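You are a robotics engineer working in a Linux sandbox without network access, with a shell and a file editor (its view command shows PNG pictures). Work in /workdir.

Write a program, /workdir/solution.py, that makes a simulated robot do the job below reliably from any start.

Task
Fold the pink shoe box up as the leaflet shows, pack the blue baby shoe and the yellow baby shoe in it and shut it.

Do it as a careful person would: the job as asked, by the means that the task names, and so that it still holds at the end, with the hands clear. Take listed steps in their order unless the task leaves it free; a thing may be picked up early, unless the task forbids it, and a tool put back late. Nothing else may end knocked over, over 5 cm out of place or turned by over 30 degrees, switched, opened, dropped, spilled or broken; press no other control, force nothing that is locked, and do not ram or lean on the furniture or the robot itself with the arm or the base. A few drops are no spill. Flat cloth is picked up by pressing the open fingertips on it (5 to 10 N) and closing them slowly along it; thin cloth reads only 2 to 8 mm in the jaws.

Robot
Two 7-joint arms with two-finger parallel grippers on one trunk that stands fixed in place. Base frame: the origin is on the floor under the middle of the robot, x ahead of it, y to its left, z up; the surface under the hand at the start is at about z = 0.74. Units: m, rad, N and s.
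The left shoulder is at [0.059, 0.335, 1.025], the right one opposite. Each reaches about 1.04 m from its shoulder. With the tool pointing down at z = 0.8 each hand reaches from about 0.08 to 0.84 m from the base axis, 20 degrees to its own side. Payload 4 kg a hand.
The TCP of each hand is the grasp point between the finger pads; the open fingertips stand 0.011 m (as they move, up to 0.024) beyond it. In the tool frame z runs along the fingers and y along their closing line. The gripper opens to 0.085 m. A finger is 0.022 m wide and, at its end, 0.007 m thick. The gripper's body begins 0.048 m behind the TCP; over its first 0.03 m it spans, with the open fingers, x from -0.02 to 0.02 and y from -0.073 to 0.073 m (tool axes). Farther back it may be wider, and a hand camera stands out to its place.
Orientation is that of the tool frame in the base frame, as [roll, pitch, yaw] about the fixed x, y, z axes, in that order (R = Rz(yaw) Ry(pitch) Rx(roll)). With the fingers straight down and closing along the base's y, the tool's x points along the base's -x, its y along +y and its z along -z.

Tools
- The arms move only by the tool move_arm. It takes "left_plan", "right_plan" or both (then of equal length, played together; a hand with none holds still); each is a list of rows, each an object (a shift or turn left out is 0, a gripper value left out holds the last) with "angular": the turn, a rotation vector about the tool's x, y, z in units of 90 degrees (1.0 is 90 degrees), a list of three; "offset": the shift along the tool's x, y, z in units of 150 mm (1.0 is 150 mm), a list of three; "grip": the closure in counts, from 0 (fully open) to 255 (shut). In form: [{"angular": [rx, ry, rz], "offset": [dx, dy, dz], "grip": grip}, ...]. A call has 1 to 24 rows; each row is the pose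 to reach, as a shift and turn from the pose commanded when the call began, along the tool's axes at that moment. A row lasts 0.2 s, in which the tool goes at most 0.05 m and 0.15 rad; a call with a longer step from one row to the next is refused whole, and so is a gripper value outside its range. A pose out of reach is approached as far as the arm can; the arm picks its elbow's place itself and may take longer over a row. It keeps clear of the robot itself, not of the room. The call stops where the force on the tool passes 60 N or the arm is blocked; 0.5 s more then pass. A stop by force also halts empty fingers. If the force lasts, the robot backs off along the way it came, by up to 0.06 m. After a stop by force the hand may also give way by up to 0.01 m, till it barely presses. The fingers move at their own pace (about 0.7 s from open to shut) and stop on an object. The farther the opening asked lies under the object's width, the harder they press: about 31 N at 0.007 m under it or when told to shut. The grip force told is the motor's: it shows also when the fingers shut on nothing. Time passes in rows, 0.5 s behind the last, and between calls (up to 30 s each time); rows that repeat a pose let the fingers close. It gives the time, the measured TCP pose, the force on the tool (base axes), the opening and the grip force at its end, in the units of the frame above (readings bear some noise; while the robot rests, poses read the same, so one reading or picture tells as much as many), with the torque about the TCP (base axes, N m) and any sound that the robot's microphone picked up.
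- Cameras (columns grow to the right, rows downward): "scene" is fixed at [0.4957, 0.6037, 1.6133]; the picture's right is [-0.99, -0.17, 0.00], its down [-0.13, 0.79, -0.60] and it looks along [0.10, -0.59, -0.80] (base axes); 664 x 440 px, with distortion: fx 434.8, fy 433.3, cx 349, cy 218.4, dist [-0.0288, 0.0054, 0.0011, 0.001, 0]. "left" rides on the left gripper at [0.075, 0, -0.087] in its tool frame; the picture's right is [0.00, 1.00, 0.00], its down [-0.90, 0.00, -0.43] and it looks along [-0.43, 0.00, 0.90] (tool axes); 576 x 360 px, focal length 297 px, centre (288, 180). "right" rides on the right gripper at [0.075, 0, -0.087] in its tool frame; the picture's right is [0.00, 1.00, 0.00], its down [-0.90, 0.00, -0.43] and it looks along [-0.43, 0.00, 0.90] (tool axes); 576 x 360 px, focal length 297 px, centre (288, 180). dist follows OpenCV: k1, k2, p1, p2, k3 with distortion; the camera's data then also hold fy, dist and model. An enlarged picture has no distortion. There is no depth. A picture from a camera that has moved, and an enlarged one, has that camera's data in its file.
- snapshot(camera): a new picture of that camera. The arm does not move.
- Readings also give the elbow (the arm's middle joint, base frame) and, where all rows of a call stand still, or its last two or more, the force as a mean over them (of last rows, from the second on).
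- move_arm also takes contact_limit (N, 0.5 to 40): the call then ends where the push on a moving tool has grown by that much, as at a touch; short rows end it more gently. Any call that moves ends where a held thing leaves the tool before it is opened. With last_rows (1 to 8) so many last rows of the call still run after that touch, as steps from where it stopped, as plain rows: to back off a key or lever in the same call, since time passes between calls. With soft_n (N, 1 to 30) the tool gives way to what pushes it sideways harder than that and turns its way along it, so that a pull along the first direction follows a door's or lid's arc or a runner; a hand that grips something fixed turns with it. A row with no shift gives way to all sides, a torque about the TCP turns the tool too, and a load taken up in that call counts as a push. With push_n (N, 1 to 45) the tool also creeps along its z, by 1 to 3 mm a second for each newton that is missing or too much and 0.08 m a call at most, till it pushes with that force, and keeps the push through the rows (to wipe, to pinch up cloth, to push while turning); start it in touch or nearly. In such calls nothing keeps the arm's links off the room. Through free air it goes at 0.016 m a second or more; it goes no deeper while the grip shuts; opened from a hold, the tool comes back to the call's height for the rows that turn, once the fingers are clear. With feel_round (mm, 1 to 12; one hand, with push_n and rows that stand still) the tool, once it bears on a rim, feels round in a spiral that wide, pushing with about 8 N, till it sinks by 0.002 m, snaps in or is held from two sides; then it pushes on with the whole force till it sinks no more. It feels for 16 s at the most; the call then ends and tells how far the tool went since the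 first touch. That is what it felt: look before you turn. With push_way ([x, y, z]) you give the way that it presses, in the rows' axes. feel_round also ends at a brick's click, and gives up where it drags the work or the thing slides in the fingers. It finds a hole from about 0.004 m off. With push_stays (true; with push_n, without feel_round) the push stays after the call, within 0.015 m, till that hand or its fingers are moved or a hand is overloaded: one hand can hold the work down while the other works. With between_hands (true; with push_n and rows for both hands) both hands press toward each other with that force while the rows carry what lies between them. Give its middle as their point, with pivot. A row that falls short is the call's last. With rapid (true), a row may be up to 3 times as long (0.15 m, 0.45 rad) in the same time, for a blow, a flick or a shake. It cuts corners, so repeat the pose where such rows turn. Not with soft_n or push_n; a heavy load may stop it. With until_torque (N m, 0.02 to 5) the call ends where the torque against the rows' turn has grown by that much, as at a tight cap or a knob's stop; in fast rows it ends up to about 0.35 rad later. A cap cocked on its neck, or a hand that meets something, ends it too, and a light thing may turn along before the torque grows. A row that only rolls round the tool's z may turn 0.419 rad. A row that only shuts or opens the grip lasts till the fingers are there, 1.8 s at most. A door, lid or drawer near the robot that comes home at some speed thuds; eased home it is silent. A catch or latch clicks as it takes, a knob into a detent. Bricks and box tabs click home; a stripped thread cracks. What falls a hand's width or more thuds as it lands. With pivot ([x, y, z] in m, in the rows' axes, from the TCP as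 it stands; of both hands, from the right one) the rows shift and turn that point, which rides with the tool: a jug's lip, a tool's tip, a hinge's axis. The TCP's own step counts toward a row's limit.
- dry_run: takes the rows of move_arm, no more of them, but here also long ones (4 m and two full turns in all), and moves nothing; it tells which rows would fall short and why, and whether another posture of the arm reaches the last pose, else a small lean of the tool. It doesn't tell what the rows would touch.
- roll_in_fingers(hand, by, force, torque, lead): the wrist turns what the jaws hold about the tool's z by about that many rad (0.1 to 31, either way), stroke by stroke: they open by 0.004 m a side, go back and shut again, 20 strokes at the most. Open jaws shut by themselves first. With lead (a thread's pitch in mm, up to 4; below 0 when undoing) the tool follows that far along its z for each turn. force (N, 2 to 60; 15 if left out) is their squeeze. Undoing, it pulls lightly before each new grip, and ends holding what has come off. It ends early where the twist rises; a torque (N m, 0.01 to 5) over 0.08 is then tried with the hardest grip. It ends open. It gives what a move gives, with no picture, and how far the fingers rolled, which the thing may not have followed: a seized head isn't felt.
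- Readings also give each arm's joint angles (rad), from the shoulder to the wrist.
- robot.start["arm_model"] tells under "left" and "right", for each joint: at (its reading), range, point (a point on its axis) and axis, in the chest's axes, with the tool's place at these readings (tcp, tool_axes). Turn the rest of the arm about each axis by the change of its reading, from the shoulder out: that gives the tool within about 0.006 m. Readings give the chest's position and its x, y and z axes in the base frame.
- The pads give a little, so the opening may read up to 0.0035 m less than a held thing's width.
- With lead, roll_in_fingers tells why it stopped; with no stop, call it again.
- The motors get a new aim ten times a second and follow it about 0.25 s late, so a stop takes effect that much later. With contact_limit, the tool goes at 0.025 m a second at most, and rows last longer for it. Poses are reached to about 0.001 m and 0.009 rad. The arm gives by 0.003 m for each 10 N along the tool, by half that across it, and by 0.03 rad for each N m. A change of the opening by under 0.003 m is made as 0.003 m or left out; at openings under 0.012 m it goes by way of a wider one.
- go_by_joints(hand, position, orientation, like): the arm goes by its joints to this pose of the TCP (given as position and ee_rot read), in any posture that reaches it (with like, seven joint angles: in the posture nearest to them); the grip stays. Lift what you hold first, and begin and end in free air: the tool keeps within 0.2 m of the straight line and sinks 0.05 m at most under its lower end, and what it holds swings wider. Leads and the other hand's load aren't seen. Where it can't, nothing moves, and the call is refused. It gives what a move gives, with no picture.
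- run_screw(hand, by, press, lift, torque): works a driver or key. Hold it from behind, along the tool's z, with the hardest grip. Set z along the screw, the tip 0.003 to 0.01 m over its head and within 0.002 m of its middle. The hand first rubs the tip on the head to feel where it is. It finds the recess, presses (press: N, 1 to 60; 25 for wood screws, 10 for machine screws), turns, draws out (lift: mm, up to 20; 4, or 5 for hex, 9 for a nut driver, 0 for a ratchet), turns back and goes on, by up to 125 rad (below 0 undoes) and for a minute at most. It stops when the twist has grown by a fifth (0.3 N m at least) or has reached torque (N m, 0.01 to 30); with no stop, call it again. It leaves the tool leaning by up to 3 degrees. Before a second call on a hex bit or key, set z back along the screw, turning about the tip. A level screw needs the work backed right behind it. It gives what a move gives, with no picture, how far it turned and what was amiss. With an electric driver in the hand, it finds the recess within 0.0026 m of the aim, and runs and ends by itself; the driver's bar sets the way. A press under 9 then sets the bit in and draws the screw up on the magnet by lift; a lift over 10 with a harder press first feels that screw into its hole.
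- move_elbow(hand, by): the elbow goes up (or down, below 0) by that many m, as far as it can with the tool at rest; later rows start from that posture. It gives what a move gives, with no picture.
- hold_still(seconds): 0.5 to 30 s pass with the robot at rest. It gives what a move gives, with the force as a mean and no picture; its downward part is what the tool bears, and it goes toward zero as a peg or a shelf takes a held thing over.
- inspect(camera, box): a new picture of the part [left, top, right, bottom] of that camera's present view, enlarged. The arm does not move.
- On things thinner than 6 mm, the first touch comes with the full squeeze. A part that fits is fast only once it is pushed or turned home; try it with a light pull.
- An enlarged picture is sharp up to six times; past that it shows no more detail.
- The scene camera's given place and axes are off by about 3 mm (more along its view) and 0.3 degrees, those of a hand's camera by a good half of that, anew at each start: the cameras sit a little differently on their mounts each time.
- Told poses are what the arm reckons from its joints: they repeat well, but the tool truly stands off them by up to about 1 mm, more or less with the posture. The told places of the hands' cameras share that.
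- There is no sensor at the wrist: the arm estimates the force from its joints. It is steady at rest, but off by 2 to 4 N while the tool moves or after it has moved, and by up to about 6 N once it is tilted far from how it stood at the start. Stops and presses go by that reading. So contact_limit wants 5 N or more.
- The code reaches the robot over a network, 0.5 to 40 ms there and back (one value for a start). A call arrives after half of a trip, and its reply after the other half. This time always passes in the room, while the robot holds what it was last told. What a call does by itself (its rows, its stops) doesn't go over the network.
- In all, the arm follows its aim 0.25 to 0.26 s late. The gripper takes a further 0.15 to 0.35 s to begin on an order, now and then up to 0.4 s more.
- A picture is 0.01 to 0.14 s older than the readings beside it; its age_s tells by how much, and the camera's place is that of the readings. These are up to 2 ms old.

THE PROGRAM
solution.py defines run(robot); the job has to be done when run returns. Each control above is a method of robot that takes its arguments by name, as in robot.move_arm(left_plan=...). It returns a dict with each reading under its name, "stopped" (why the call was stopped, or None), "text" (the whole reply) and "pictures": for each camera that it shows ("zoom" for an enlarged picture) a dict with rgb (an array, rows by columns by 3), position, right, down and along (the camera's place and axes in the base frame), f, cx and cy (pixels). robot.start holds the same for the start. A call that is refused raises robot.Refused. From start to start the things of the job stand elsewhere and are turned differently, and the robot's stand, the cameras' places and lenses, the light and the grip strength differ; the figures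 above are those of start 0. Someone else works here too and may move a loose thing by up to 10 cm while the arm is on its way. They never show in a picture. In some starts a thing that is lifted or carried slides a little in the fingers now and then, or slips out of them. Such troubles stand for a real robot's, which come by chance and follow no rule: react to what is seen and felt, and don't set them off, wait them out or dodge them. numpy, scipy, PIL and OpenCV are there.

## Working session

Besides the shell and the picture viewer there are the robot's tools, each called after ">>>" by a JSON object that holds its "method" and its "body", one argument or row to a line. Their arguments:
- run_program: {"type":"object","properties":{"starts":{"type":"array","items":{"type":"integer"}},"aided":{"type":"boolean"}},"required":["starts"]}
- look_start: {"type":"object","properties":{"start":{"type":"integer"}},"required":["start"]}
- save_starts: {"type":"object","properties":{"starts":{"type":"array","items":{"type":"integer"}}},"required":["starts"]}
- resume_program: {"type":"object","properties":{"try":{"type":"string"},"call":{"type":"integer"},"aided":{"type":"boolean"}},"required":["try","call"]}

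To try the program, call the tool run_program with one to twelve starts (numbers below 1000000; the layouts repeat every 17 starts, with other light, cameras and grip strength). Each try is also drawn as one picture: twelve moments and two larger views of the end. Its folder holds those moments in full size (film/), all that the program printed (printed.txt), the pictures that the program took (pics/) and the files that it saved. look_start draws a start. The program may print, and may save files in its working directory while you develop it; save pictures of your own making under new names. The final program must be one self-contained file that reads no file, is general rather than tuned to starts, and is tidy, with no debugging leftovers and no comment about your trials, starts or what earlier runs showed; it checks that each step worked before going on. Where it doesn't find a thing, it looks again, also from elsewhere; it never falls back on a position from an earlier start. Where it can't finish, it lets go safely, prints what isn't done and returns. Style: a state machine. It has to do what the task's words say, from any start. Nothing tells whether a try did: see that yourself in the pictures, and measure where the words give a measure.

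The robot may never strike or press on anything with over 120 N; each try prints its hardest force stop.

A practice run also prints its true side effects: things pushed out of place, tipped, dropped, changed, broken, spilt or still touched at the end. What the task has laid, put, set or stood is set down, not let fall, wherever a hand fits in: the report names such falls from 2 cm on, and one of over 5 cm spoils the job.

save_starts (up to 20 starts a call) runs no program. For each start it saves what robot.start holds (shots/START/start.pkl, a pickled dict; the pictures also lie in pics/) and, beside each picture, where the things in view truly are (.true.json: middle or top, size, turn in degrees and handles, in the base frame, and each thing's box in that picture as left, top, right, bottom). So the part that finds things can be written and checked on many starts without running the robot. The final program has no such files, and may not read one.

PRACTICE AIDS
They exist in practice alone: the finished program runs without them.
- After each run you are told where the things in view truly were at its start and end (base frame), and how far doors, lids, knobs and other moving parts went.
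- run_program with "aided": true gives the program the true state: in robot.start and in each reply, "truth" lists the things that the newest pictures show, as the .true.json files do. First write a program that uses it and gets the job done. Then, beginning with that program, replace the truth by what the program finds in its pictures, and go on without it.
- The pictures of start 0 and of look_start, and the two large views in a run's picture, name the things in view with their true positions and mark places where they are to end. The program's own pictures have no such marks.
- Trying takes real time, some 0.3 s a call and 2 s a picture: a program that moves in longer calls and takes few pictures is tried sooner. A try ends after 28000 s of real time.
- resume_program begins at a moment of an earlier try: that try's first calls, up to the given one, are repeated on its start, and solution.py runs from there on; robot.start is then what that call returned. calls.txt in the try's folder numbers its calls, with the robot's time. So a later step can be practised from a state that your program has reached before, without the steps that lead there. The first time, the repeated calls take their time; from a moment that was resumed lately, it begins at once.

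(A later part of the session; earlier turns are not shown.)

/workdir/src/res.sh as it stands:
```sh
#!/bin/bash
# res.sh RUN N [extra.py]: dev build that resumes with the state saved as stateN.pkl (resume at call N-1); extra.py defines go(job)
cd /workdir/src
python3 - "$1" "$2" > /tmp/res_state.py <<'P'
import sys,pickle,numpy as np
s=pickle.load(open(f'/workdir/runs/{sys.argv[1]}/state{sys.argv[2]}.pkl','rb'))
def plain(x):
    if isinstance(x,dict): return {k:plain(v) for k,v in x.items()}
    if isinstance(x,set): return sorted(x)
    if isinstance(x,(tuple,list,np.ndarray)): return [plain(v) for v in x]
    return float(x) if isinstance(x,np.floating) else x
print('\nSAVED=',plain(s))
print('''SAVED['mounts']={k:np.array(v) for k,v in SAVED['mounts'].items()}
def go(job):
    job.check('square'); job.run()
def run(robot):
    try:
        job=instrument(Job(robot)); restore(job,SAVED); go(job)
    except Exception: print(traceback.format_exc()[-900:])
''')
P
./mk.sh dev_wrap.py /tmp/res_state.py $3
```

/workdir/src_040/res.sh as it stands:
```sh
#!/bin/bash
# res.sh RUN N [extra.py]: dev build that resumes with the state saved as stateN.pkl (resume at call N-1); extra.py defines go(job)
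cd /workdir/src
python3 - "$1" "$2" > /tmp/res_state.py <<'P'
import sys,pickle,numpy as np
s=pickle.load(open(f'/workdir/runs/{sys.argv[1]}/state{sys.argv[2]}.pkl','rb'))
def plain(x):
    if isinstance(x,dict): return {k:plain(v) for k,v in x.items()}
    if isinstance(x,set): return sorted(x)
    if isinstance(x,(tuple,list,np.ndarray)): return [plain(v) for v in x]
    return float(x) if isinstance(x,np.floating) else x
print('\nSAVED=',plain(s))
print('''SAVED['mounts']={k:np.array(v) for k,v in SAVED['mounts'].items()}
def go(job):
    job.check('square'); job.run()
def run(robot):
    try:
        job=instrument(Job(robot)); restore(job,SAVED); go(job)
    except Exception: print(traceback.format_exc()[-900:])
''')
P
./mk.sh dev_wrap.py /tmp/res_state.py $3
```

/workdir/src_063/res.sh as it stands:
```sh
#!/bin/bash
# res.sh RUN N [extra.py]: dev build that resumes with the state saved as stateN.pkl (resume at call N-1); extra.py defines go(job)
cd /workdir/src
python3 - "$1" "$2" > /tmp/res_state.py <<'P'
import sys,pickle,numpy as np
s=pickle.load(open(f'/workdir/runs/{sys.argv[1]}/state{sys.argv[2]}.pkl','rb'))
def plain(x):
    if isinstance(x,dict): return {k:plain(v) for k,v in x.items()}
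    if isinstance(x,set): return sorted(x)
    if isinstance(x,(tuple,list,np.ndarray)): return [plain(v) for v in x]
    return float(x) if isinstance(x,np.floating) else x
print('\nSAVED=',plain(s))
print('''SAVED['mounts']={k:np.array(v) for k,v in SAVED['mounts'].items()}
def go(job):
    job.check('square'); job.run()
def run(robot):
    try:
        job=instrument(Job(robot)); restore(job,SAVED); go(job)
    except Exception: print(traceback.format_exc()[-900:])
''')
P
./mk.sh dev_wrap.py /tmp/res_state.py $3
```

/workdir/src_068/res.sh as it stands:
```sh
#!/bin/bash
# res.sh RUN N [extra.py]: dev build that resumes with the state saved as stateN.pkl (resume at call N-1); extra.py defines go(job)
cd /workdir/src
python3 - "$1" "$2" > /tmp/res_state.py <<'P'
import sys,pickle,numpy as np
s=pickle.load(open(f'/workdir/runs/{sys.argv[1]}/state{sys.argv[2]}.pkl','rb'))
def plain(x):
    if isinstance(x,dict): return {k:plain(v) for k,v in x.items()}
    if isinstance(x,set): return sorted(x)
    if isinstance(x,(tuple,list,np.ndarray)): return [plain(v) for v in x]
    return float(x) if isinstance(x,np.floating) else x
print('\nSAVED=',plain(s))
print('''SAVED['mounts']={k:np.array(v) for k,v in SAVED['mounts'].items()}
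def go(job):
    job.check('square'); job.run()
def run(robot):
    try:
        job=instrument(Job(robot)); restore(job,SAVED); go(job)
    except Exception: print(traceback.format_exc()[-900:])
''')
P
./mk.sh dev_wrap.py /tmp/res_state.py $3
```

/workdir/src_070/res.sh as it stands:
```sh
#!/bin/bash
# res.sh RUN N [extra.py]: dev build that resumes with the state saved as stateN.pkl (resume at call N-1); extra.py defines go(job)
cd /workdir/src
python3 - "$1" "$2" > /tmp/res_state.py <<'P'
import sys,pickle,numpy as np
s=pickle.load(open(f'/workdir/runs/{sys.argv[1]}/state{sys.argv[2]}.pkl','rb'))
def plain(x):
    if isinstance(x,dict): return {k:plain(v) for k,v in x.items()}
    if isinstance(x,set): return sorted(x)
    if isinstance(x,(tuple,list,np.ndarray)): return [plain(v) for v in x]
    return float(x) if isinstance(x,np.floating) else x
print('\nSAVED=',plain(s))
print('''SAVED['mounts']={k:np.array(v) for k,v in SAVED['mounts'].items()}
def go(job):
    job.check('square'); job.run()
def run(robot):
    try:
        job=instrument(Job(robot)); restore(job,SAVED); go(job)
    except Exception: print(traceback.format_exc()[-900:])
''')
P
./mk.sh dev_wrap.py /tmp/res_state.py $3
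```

```bash
cd /workdir; cat src/d_job.py; cat src/dev_wrap.py; cp solution_070.py solution.py
```

```text
# ------------------------------------------------------------------ the shoes

LANE = 38  # each shoe lies this far from the middle of the box
CARRY = 66  # lifted by this much, a shoe clears the walls
GRIPS = ((76, 9, 72), (60, 15, 47))  # gap, height of the fingertips, and the room needed to either side
SWEPT = ((-188, 310, 98), (-131, 131, 150), (134, 259, 137), (-55, 55, 190))  # u from, u to, v
WORKED_ON = SWEPT + ((100, 260, 180),)


def room(shoe, start, bench):
    """How far a shoe is from all that the card and the fingers pass over."""
    def gap(frame, areas):
        u, v, _ = frame.to_local(shoe.spine()).T
        return min(np.hypot(u - np.clip(u, low, high), np.maximum(abs(v) - half, 0)).min()
                   for low, high, half in areas)

    way = [start.toward(bench, share) for share in np.linspace(0, 1, 9)]
    return min(gap(bench, WORKED_ON), *(gap(frame, SWEPT) for frame in way)) - 25


def lane_of(shoe, box, slack=0):
    """The side of the box (1 left, -1 right) in which a shoe lies well, or 0."""
    u, v, _ = box.to_local(shoe.spine()).T
    side = np.sign(v.mean())
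    return side * np.all((abs(u - 3) < 43 + slack) & (abs(side * v - 45) < 21 + slack))


def within_walls(u, v):
    return (abs(u - 2) < 67) & (abs(v) < 95)


def find_grip(shoe, box, others):
    """A grip that keeps the fingers off the walls and the other shoe: its place along the shoe, gap and height."""
    for (gap, w, reach), along in product(GRIPS, (0, -15, 15, -28, 28)):
        hand = shoe.to_base([(along + x, y, 0) for x in (-14, 14) for y in np.linspace(-reach, reach, 7)])
        pads = shoe.to_base([(along + x, y * (gap / 2 + 7), 0) for x in (-11, 11) for y in (-1, 1)])
        u, v, _ = box.to_local(hand).T
        if ((within_walls(u, v).all() or np.all((u < -76) | (abs(v) > 98)))
                and all(other.distance_to(pads).min() > 24 for other in others)):
            return along, gap, w
    return None


def way_out(shoe, box, lane):
    """From where to where a shoe is dragged that lies too near a wall to be gripped."""
    u, v, _ = box.to_local(shoe.origin)
    if abs(v) < FLOOR_V and u > -FLOOR_U:
        way = (max(u, -48), np.clip(v + 9 * np.sign(v), -81, 81)), box.to_local(lane.origin)[:2]
    else:
        way = (u, np.sign(v) * max(abs(v) - 8, 113)), (u, np.sign(v) * 185)
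    return [Frame(*box.moved(*place).origin[:2], shoe.yaw) for place in way]


class Carrier:
    """The motions of one hand that work on a shoe."""

    def __init__(self, arms, hand):
        self.arms = arms
        self.hand = hand

    def facing(self, place):
        """The place, turned end for end if the wrist reaches it better so."""
        sign = SIGN[self.hand]
        return Frame(*place.origin[:2], sign * wrap(sign * place.yaw, -25, 180))

    def over(self, place, w, gap):
        return np.array([*place.origin[:2], TABLE_Z + w, 180 + self.facing(place).yaw, 0, 0, gap])

    def go(self, *stops, **options):
        return self.arms.move({self.hand: [self.over(*stop) for stop in stops]}, **options)

    def height(self):
        return self.arms.actual(self.hand)[2] - TABLE_Z

    def hover(self, shoe, headroom):
        self.arms.travel({self.hand: self.over(shoe, 120, 76)}, headroom)
        self.go((shoe, 120, 76), (shoe, 120, 76))

    def carry(self, shoe, goal, floor, along, gap, w):
        """Picks a shoe up and sets it down at the goal, `floor` over the table."""
        along *= np.sign(cos(self.facing(shoe).yaw - shoe.yaw))
        start, goal = self.facing(shoe).moved(along, 0), self.facing(goal).moved(along, 0)
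        self.go((start, CARRY, gap), (start, CARRY, gap))
        if self.go((start, w + 2, gap), step=7, touch=12):
            raise Trouble('a finger met something beside the shoe')
        self.go((start, w, 50), *[(start, w, 0)] * 5, step=20)
        width = self.arms.width(self.hand)
        if not 22 < width < 56:
            raise Trouble('the shoe is not in the jaws')
        grip, clear = width - 10, CARRY + w
        self.go((start, w, grip), (start, clear, grip), (goal, clear, grip), (goal, clear - 16, grip),
                step=35, turn=12, carrying=True)
        self.go((goal, floor + w - 1, grip), step=7, touch=10, carrying=True)
        blocked = self.height() > floor + w + 19
        if blocked:
            self.go((goal, clear, grip), (start, clear, grip), step=35, turn=12, carrying=True)
            self.go((start, w, grip), step=7, touch=10, carrying=True)
        released = np.array([*self.arms.aim[self.hand][:6], width + 9])
        self.arms.move({self.hand: [released] * 4 + [raised(released, 70)]}, step=25)
        if blocked:
            raise Trouble('something is in the way of the shoe')

    def drag(self, start, goal):
        """Bears lightly on a shoe with shut fingers and draws it toward the goal."""
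        self.go(*[(start, 105, 0)] * 4)
        if self.go((start, 12, 0), step=7, touch=6):
            w = self.height() - 6
            self.go((start, w, 0), (goal, min(w, 26), 0), step=6)
        self.arms.move({self.hand: [raised(self.arms.aim[self.hand], 70)]}, step=25)


# ---------------------------------------------------------- the state machine

WORK = ('left side', 'right side', 'left ears', 'right ears', 'front', 'back', 'left wing', 'right wing', 'flap',
        'blue shoe', 'yellow shoe', 'lid')
STATES = ('find', 'stand', 'clear', 'square', 'calibrate', *WORK)
COLOURS = ('blue', 'yellow')
TRIES = 8
BENCH_X = 387  # here the box's floor is on the table and the flap is within reach
VIEW_U = {'front': -40, 'back': 115, 'left wing': 115, 'right wing': 115, 'flap': 115}  # where to look from
LOOKOUTS = ((470, 190), (410, 320), (530, 130), (520, 320))  # x, y of the hands for one search after another
SPRUNG_OPEN = {'back': 52, 'lid': 55, 'flap': 40}  # the folds of a lid that has not stayed shut


def make_rests():
    """For each folding state, where its creases have to come to rest: least, usual, most."""
    either_way = {'floor': (-20, 36, 90), 'back': (-20, 0, 90)}
    rests = {'front': {'front': (82, 90, 100), 'ridge': (60, 90, 120), 'inner': (60, 90, 120)},
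             'back': {'floor': (28, 36, 90), 'back': (-10, 0, 10)},
             'flap': {'flap': (36, 51, 90), **either_way},
             'stand': {'floor': (-10, 0, 10), 'back': (0, 36, 90), 'lid': (-20, 0, 60)},
             'lid': {'back': (82, 89, 100), 'lid': (86, 93, 110), 'flap': (36, 86, 150)}}
    for hand in HANDS:
        ears = front_ear, back_ear = f'{hand} front ear', f'{hand} back ear'
        rests[f'{hand} side'] = {f'{hand} side': (78, 85, 105), **dict.fromkeys(ears, (-60, -12, 100))}
        rests[f'{hand} ears'] = dict.fromkeys(ears, (70, 84, 115))
        rests[f'{hand} wing'] = {f'{hand} wing': (87, 94, 125), **either_way}
        rests['front'].update({f'{hand} side': (78, 90, 105), front_ear: (0, 90, 150)})
        rests['lid'][back_ear] = 0, 90, 150
    return rests


RESTS = make_rests()


class Job:
    """Acts in one state, looks at the outcome, and goes to the first state that is not done."""

    def __init__(self, robot):
        self.robot = robot
        self.arms = Arms(robot)
        self.mounts = {camera: np.zeros(6) for camera in (*HANDS, 'scene')}
        self.views = []
        self.box = Box(Frame(0, 0, 0))
        self.box_seen = False
        self.last_action = None
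        self.bench = None
        self.shoes = {}
        self.carried = set()
        self.done = set()
        self.tries = Counter()

    def run(self):
        state = 'find'
        while state and self.tries[state] < TRIES:
            self.tries[state] += 1
            for step in (self.act, self.check):
                try:
                    step(state)
                except (Trouble, self.robot.Refused) as trouble:
                    print(f'{state}: {trouble}')
                    self.let_go()
            state = next((state for state in STATES if not self.is_done(state)), None)
        if state:
            print(f'Gave up at "{state}". Not done:', ', '.join(step for step in WORK if not self.is_done(step)))
        else:
            print('The box is folded, packed and shut.')

    def is_done(self, state):
        if state == 'find':
            return self.box_seen and len(self.shoes) == len(COLOURS)
        if 'lid' in self.done:
            return True
        if state == 'stand':
            return self.box.folds.get('floor', 0) < 10 or self.on_bench() and 'flap' not in self.done
        if state == 'back':
            return 'flap' in self.done or self.at_rest(state, self.box)
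        if state == 'clear':
            return not self.shoes_in_the_way()
        if state == 'square':
            return self.on_bench()
        if state.endswith('shoe'):
            return bool(self.tries['lid']) or self.packed(state.split()[0])
        if state.endswith('ears') and 'front' not in self.done:
            return state in self.done and self.at_rest(state, self.box)
        return state in self.done

    def act(self, state):
        """A state's last word names its method, the word before it the side or the colour."""
        *which, action = state.split()
        getattr(self, 'do_' + action)(*which)

    def check(self, state):
        """Looks at the box from above with both hands."""
        if state != 'find':
            self.last_action, self.box_seen = state, False
            x, y, _ = self.box.frame.origin
            self.view_from(Frame(x, y, 0), (VIEW_U.get(state, 10), 130, 215), 180, (10, 0))
            self.locate(HANDS)

    def in_shape(self, state, box):
        return all(least < box.folds.get(crease, 0) < most for crease, (least, _, most) in RESTS[state].items())

    def at_rest(self, state, box):
        return self.in_shape(state, box) and (state != 'front' or self.arms.clicked)

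    # Looking

    def look(self, cameras):
        return [View(camera, self.robot.snapshot(camera=camera)['pictures'][camera], self.mounts[camera])
                for camera in cameras]

    def headroom(self):
        """A height at which the fingertips pass over the box."""
        return 245 if self.tries['lid'] else 195 if self.tries['back'] else 125

    def view_from(self, frame, tip, heading, lean):
        goals = {hand: frame.pose(hand, tip, heading, lean) for hand in HANDS}
        self.arms.travel(goals, self.headroom())
        for hand in HANDS:
            self.arms.settle(hand, 20 if heading == 180 else 180)

    def locate(self, cameras):
        """Takes pictures, finds the box and the shoes, and judges the last action by them."""
        self.views = self.look(cameras)
        tracked = self.bench is not None and self.locate_box(search=False)
        self.box_seen = tracked or self.locate_box(search=True)
        for colour in COLOURS:
            shoe = self.locate_shoe(self.views, colour)
            if shoe:
                self.shoes[colour] = shoe

    def locate_shoe(self, views, colour):
        """The best match for a shoe; one that has been carried may also have tumbled."""
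        found = [shoe for view in views for shoe in find_shoes(view, colour)]
        if not found and colour in self.carried:
            found = [sole for view in views for sole in find_soles(view)
                     if all(sole.distance(other) > 20 for other in self.other_shoes(colour))]
            found += [shoe for view in views for shoe in find_glimpses(view, colour)
                      if shoe.distance(self.box.frame) < 160]
        return min(found, key=lambda shoe: shoe.doubt, default=None)

    def other_shoes(self, colour):
        return [shoe for name, shoe in self.shoes.items() if name != colour]

    def locate_box(self, search):
        """Tries the shape that the last action should have left, then those that it may have left."""
        close, state = self.views[:2], self.last_action
        hoped = {crease: usual for crease, (_, usual, _) in RESTS.get(state, {}).items()}
        shapes = [{**self.box.folds, **hoped}]
        if hoped:
            shapes.append({**dict.fromkeys(hoped, 0), **self.box.folds})
        if state == 'lid':
            shapes.append({**shapes[0], **SPRUNG_OPEN})
        seen = []
        for guess in [Box(self.box.frame, folds) for folds in shapes]:
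            start, creases = (search_box(self.views, guess), guess.folds) if search else (guess, hoped)
            box = measure_box(close, start, creases)
            if is_seen(close, box):
                if hoped and self.at_rest(state, box):
                    self.done.add(state)
                    seen = [box]
                    break
                seen.append(box)
        self.box = max(seen, key=lambda box: agreement(close, box), default=self.box)
        return bool(seen)

    def confirm(self):
        """Makes sure that the box is where it was last seen."""
        views = self.look(HANDS)
        if all(max(view.misfit(box) for view in views) > 0.09
               for box in (refold(views, self.box, creases) for creases in ((), self.box.folds))):
            raise Trouble('the box has been moved')

    # What has to hold

    def worker(self):
        """The hand that leads in the steps at the middle of the box."""
        return 'left' if self.bench.origin[1] >= 0 else 'right'

    def on_bench(self):
        u, v, _ = self.bench.to_local(self.box.frame.origin)
        return bool(self.tries['square']) and -7 < u < 15 and abs(v) < 22 and abs(self.box.frame.yaw) < 5

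    def shoes_in_the_way(self):
        if 'flap' in self.done:
            return []
        start = self.box.frame
        return [colour for colour, shoe in self.shoes.items()
                if room(shoe, start, start if self.on_bench() else self.bench) < 5]

    def packed(self, colour):
        if colour not in self.shoes:
            return False
        shoe, slack = self.shoes[colour], 0 if self.tries[colour + ' shoe'] < 4 else 12
        apart = all(other.distance_to(shoe.spine()).min() > 30 for other in self.other_shoes(colour))
        return bool(lane_of(shoe, self.box.frame, slack)) and apart and shoe.doubt < ROUGH

    # The states

    def folder(self):
        return Folder(self.arms, self.box.frame, self.confirm)

    def do_find(self):
        x, y = LOOKOUTS[(self.tries['find'] - 1) % len(LOOKOUTS)]
        self.view_from(Frame(x, 0, 0), (0, y, 300), 180, (15, 0))
        self.locate((*HANDS, 'scene'))
        if self.bench is None and self.is_done('find'):
            def merit(bench):
                least = min(room(shoe, self.box.frame, bench) for shoe in self.shoes.values())
                return min(least, 25) - 0.1 * abs(bench.origin[1])

            self.bench = max((Frame(BENCH_X, y, 0) for y in range(-30, 31, 5)), key=merit)

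    def do_clear(self):
        """Sets a shoe aside that lies where the card or the fingers will pass."""
        colour = self.shoes_in_the_way()[0]
        shoe = self.shoes[colour]

        def is_free(spot):
            points = spot.to_base([(u, v, 0) for u in range(-60, 61, 20) for v in range(-60, 61, 20)])
            bare = np.max([sample(np.float32(view.table), view.project(points)) for view in self.views], 0) > 0.5
            own = shoe.distance_to(points) < 45
            return room(spot, self.box.frame, self.bench) > 22 and (bare | own).mean() > 0.95

        side = np.sign(shoe.origin[1] - self.box.frame.origin[1])
        spots = [Shoe(x, side * y, 0) for x in range(370, 541, 20) for y in range(190, 421, 10)]
        spot = next(filter(is_free, sorted(spots, key=shoe.distance)), None)
        if spot is None:
            self.shoes.pop(colour)
            raise Trouble('no free place in view for the shoe')
        self.move_shoe(colour, spot, 0)

    def do_square(self):
        """Slides the box to the bench, where both hands reach all of it."""
        self.folder().slide_to(self.bench, [hand for hand in HANDS if f'{hand} side' in self.done], self.headroom())
        self.box = Box(self.bench, self.box.folds)

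    def do_calibrate(self):
        """Views of the flat blank from two directions tell how the cameras sit on the hands."""
        views = self.views[:2]
        self.view_from(self.box.frame, (60, 130, 190), 270, (0, 25))
        views += self.look(HANDS)
        box = fit_box(views, self.box, calibrate=True)
        if max(view.misfit(box) for view in views) > 0.03:
            raise Trouble('the box has been moved')
        self.mounts.update({view.camera: view.mount for view in views})
        self.done.add('calibrate')

    def do_side(self, hand):
        self.folder().fold_side(hand)

    def do_ears(self, hand):
        ears = [(end, self.box.folds[f'{hand} {name} ear']) for end, name in ((-1, 'front'), (1, 'back'))]
        self.folder().fold_ears(hand, [(end, angle) for end, angle in ears if not 76 < angle < 110])

    def do_front(self):
        folder, hand = self.folder(), self.worker()
        if self.in_shape('front', self.box):
            folder.reach_for_front(hand)
        else:
            self.arms.clicked = False
            folder.raise_front(hand)
            folder.tuck_front(hand)
        folder.lock_front(hand)

    def do_back(self):
        folds = self.box.folds
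        self.folder().fold_back(self.worker(), max(0, folds.get('floor', 0) + folds.get('back', 0)))

    def do_wing(self, hand):
        self.folder().fold_wing(hand)

    def do_flap(self):
        self.folder().crease_flap(self.worker())

    def do_stand(self):
        self.folder().stand_up(self.worker(), self.box.folds['floor'])

    def do_shoe(self, colour):
        frame = self.box.frame
        taken = sum(lane_of(shoe, frame, 12) for shoe in self.other_shoes(colour))
        side = -taken or np.sign(frame.to_local(self.shoes[colour].origin)[1])
        self.move_shoe(colour, frame.moved(3, side * LANE), 2 * SKIN)

    def do_lid(self):
        back, lid = self.box.folds['back'], self.box.folds['lid']
        self.folder().shut_lid(self.worker(), back, lid, 185 if self.tries['lid'] == 1 else 245)

    def move_shoe(self, colour, goal, floor):
        """Takes a close look at a shoe, then carries it to the goal or, failing a grip, drags it free."""
        shoe, frame = self.shoes.pop(colour), self.box.frame
        hand = 'left' if shoe.origin[1] + goal.origin[1] > 2 * frame.origin[1] else 'right'
        carrier = Carrier(self.arms, hand)
        carrier.hover(shoe, self.headroom())
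        views = self.look([hand])
        if views[0].misfit(self.box) > 0.15:
            raise Trouble('the box has been moved')
        seen, grip = self.locate_shoe(views, colour), None
        if seen and seen.doubt < ROUGH and seen.distance(shoe) < 30:
            shoe, grip = seen, find_grip(seen, frame, self.other_shoes(colour))
        if grip:
            self.carried.add(colour)
            carrier.carry(shoe, goal, floor, *grip)
        elif abs(frame.to_local(shoe.origin)[1]) < 160:
            carrier.drag(*way_out(shoe, frame, goal))
        else:
            raise Trouble('the shoe has been moved')

    def let_go(self):
        """Opens fingers that pinch something and lifts the hands off the work, the upper one first.

        A hand that cannot rise as it leans is stood upright on the way.
        """
        for hand in sorted(HANDS, key=lambda hand: -self.arms.actual(hand)[2]):
            width = self.arms.width(hand)
            gap = min(width + 10, 85) if width > 1.5 else 0
            for lean_kept in (1, 0):
                here = np.array([*self.arms.actual(hand)[:6], gap])
                above = raised(here, 125) * [1, 1, 1, 1, lean_kept, lean_kept, 1]
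                try:
                    self.arms.move({hand: [here] * 4 + [above]}, step=15)
                    break
                except (Trouble, self.robot.Refused) as trouble:
                    print(f'letting go: {trouble}')


def run(robot):
    Job(robot).run()


import pickle, traceback
np.set_printoptions(precision=1,suppress=True,linewidth=200)
SPY=[True]
def short(n): return ''.join(w[0] for w in n.split()).upper() if ' ' in n else n
def instrument(job):
    robot=job.robot; arms=job.arms; note=arms.note; mv=arms.move; look=job.look; check=job.check; k=[0]; prev={}; cur=['']
    def log(*a):
        with open('log.txt','a') as f: print(*a,file=f)
    def logged(reading):
        note(reading)
        extra=[l[:90] for l in reading['text'].split('\n') if not l.startswith(('stops so far','time','left_','right_','chest','left joints','right joints'))]
        if extra: log('  TEXT',robot._n,extra)
    arms.note=logged
    def move(*a,**kw):
        try: return mv(*a,**kw)
        finally:
            for h in a[0]:
                R=arms.reading
                log(robot._n,R['time'],h[0],'q',arms.aim[h],'give',arms.give(h),'w',round(arms.width(h),1),'F',np.array(R[h+'_force']),'j',np.degrees(R.get(h+'_joint angles',[0])).round().astype(int))
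            if 'truth' in robot.start and SPY[0]: spy()
    seen={}
    def spy(cams=('scene',)):
        T={}
        for c in cams: T.update({x['name'].replace('pink shoe box ',''):x for x in robot.snapshot(camera=c)['truth']})
        now={n:t['now'] for n,t in T.items() if 'now' in t}
        b=T.get('pink shoe box')
        log('  TRUE',b and (np.array(b['centre'])*1000,round(b['yaw']+90,1)),' '.join(f'{short(n)}={a:.0f}' for n,a in sorted(now.items()) if abs(a-seen.get(n,0))>1))
        seen.update(now)
    job.spy=spy
    arms.move=move
    snap=robot.snapshot; pics={}
    class Tap:
        def __getattr__(s,n): return getattr(robot,n)
        def snapshot(s,camera):
            r=snap(camera=camera); pics[camera]=r['pictures'][camera]; return r
    job.robot=Tap()
    def state(): return dict(frame=(*job.box.frame.origin[:2],job.box.frame.yaw),folds=dict(job.box.folds),mounts=dict(job.mounts),done=set(job.done),tries=dict(job.tries),bench=job.bench and tuple(job.bench.origin[:2]),shoes={c:(*s.origin[:2],s.yaw) for c,s in job.shoes.items()},n=robot._n)
    def look2(cams):
        pics.clear(); V=look(cams); k[0]+=1
        pickle.dump(dict(pics=dict(pics),state=state()),open(f'v{k[0]:02d}.pkl','wb'))
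        log('LOOK',k[0],'n',robot._n,'misfit before',[round(float(v.misfit(job.box)),3) for v in V]); return V
    job.look=look2
    def check2(st):
        try: check(st)
        finally:
            b=job.box; sh={c:np.array([*b.frame.to_local(s.origin)[:2],wrap(s.yaw-b.frame.yaw,-90,180)]).round().astype(int) for c,s in job.shoes.items()}
            log('STATE',st,'v',k[0],'n',robot._n,'t',arms.reading['time'],'seen',job.box_seen,'ok',st in job.done,b.frame.origin[:2],round(b.frame.yaw,1),' '.join(f'{short(n)}={a:.0f}' for n,a in b.folds.items() if abs(a-prev.get(n,999))>1.5),*[f'{c[0]}{x}' for c,x in sh.items()],'mis',[round(float(v.misfit(b)),3) for v in job.views[:2]],'agr',int(agreement(job.views[:2],b)))
            prev.update(b.folds); pickle.dump(state(),open(f'state{robot._n}.pkl','wb'))
    job.check=check2
    return job
def restore(job,s):
    job.box=Box(Frame(*s['frame']),s['folds']); job.box_seen=True; job.mounts=s['mounts']; job.done=set(s['done']); job.tries=Counter(s['tries'])
    job.carried=set(COLOURS); job.bench=Frame(*s['bench'],0); job.shoes={c:Shoe(*x) for c,x in s['shoes'].items()}
def run(robot):
    try: instrument(Job(robot)).run()
    except Exception: print(traceback.format_exc()[-900:])
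```

```bash
cd /workdir; ls my | head -80; ls runs | tail -30; src/res.sh 063_start63 129
```

```text
blank.png
e1.py
e2.py
e3.py
e4.py
e5.py
e6.py
e7.py
e8.py
e9.py
ed.py
fk.py
geo.py
hand.png
ik.py
jt.py
leaf.png
lg.sh
lib.py
mk.sh
mont.py
off.py
prelid.py
rect.py
replica.py
room.py
rr.py
rr2.py
scenes0.png
scenes1.png
scenes2.png
show.py
sole.py
steps.py
steps_033.py
summ.py
t.png
tile.py
u.png
vt.py
vt1.py
vt2.py
vt3.py
vt4.py
vt5.py
vt6.py
vt7.py
063_start70
063_start71
064_start70
065_start70
066_start70
067_start70
068_start72
068_start73
068_start74
068_start75
068_start76
068_start77
068_start78
068_start79
068_start80
068_start81
069_start59
070_start82
070_start83
070_start84
070_start85
070_start86
070_start87
070_start88
070_start89
070_start90
070_start91
070_start92
070_start93
071_start59
```

View /workdir/my/leaf.png

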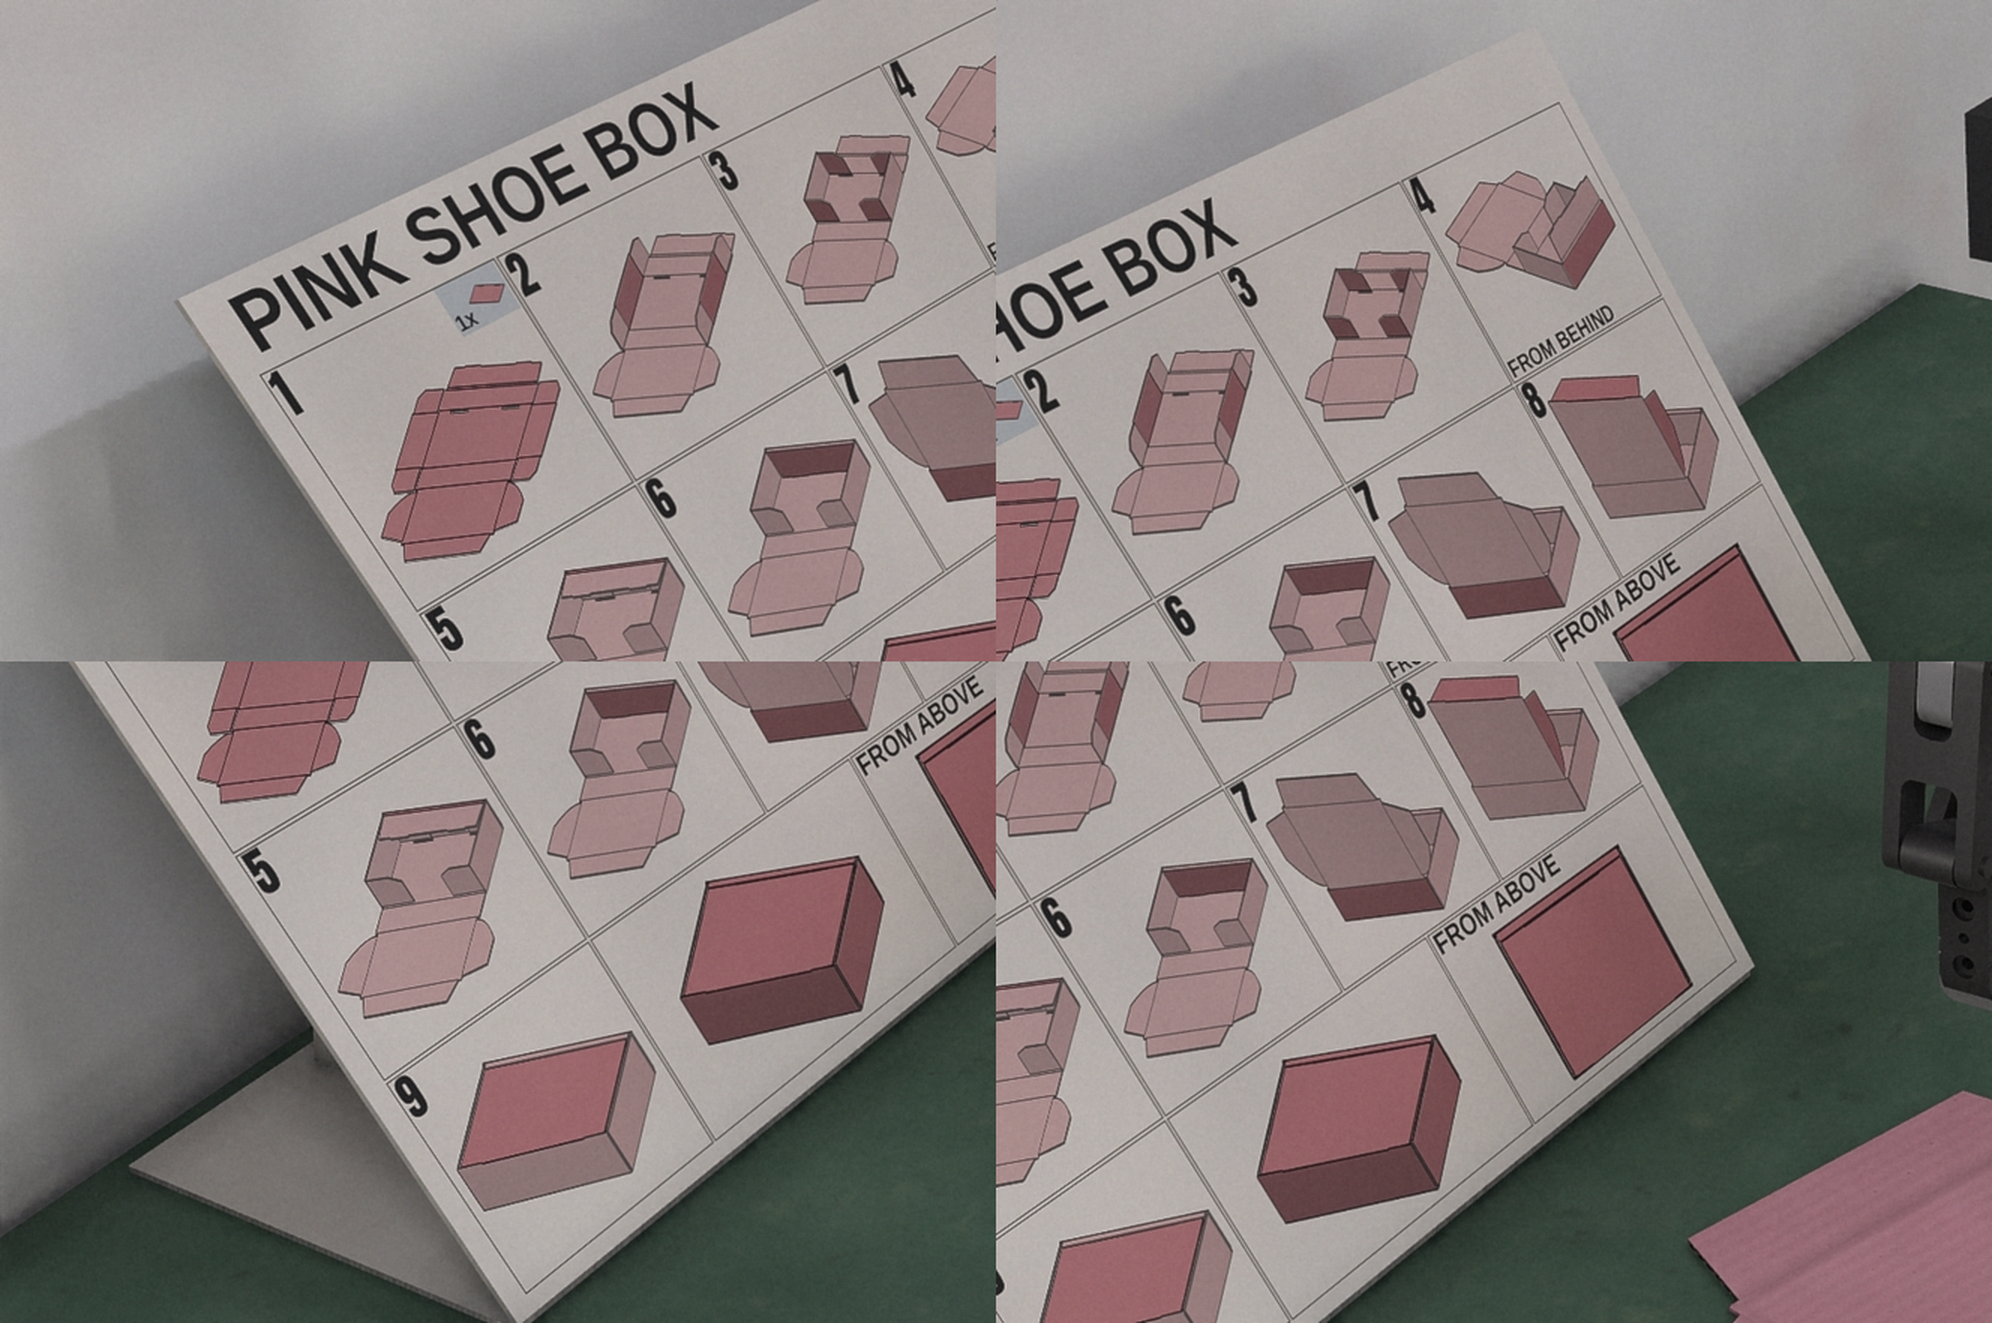

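>>> {"method": "resume_program", "body": {
  "try": "063_start63",
  "call": 128,
  "aided": true
}}

```text
start 63: the program ran to its end; ended at 471 s after 203 calls; force stops 0; side effects: none; picture: runs/072_start63/film.png
truly, at the start (base frame, m): pink shoe box middle [0.545, 0.053, 0.741], turned -94.0 degrees; blue baby shoe middle [0.452, 0.314, 0.755], turned -102.0 degrees; pink shoe box inside top [0.546, 0.053, 0.743], turned -94.0 degrees; yellow baby shoe middle [0.454, -0.322, 0.755], turned -84.0 degrees; pink shoe box right side middle [0.536, -0.07, 0.741], turned to 0.0 degrees (shut 90.0, open 0.0); pink shoe box left front ear middle [0.453, 0.183, 0.741], turned to -0.0 degrees (shut 90.0, open 0.0); pink shoe box right front ear middle [0.437, -0.063, 0.741], turned to -0.0 degrees (shut 90.0, open 0.0); pink shoe box left side middle [0.553, 0.176, 0.741], turned to 0.0 degrees (shut 90.0, open 0.0); pink shoe box right back ear middle [0.636, -0.076, 0.741], turned to 0.0 degrees (shut 90.0, open 0.0); pink shoe box left back ear middle [0.652, 0.169, 0.741], turned to 0.0 degrees (shut 90.0, open 0.0); pink shoe box front wall middle [0.444, 0.06, 0.741], turned to -0.0 degrees (shut 90.0, open 0.0); pink shoe box wall top middle [0.414, 0.062, 0.741], turned to -0.0 degrees (shut 90.0, open 0.0); pink shoe box inner wall middle [0.385, 0.064, 0.741], turned to 0.0 degrees (shut 90.0, open 0.0); pink shoe box right lid wing middle [0.736, -0.072, 0.741], turned to 0.0 degrees (shut 90.0, open 0.0); pink shoe box back wall middle [0.645, 0.047, 0.741], turned to -0.0 degrees (shut 90.0, open 0.0); duster middle [0.614, 0.505, 0.759], its own corners [[0.683, 0.55, 0.741], [0.662, 0.476, 0.758], [0.524, 0.454, 0.741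], [0.527, 0.536, 0.751]], 24% lying open
truly, at the end (base frame, m): pink shoe box middle [0.394, 0.003, 0.741], turned -89.0 degrees; pink shoe box inside top [0.395, 0.003, 0.743], turned -89.0 degrees; pink shoe box right lid wing middle [0.399, -0.087, 0.771], turned to 94.4 degrees (shut 90.0, open 0.0); pink shoe box left lid wing middle [0.397, 0.093, 0.771], turned to 95.0 degrees (shut 90.0, open 0.0); pink shoe box right side middle [0.395, -0.094, 0.768], turned to 89.7 degrees (shut 90.0, open 0.0); pink shoe box left side middle [0.392, 0.099, 0.768], turned to 89.9 degrees (shut 90.0, open 0.0); pink shoe box lid middle [0.401, 0.003, 0.791], turned to 94.9 degrees (shut 90.0, open 0.0); pink shoe box wall top middle [0.322, 0.002, 0.794], turned to 92.8 degrees (shut 90.0, open 0.0); pink shoe box back wall middle [0.469, 0.004, 0.768], turned to 87.8 degrees (shut 90.0, open 0.0); pink shoe box inner wall middle [0.326, 0.002, 0.768], turned to 86.4 degrees (shut 90.0, open 0.0); pink shoe box lid flap middle [0.331, 0.002, 0.766], turned to 84.8 degrees (shut 90.0, open 0.0); pink shoe box front wall middle [0.319, 0.002, 0.768], turned to 89.5 degrees (shut 90.0, open 0.0)
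truly, parts that move: pink shoe box right side turns from 90 (shut) to 0 (open) degrees: 0 at the start, 0 to 148.3 on the way, 89.7 at the end; pink shoe box left front ear turns from 90 (shut) to 0 (open) degrees: -0 at the start, -27.9 to 145.5 on the way, 89.6 at the end; pink shoe box right front ear turns from 90 (shut) to 0 (open) degrees: -0 at the start, -33.8 to 145 on the way, 89.6 at the end; pink shoe box left side turns from 90 (shut) to 0 (open) degrees: 0 at the start, 0 to 146.9 on the way, 89.9 at the end; pink shoe box right back ear turns from 90 (shut) to 0 (open) degrees: 0 at the start, -33.8 to 146.4 on the way, 89.5 at the end; pink shoe box left back ear turns from 90 (shut) to 0 (open) degrees: 0 at the start, -27.9 to 147.8 on the way, 89.5 at the end; pink shoe box front wall turns from 90 (shut) to 0 (open) degrees: -0 at the start, -0.1 to 90.5 on the way, 89.5 at the end; pink shoe box wall top turns from 90 (shut) to 0 (open) degrees: -0 at the start, -0.8 to 93.2 on the way, 92.8 at the end
The box is folded, packed and shut.
```

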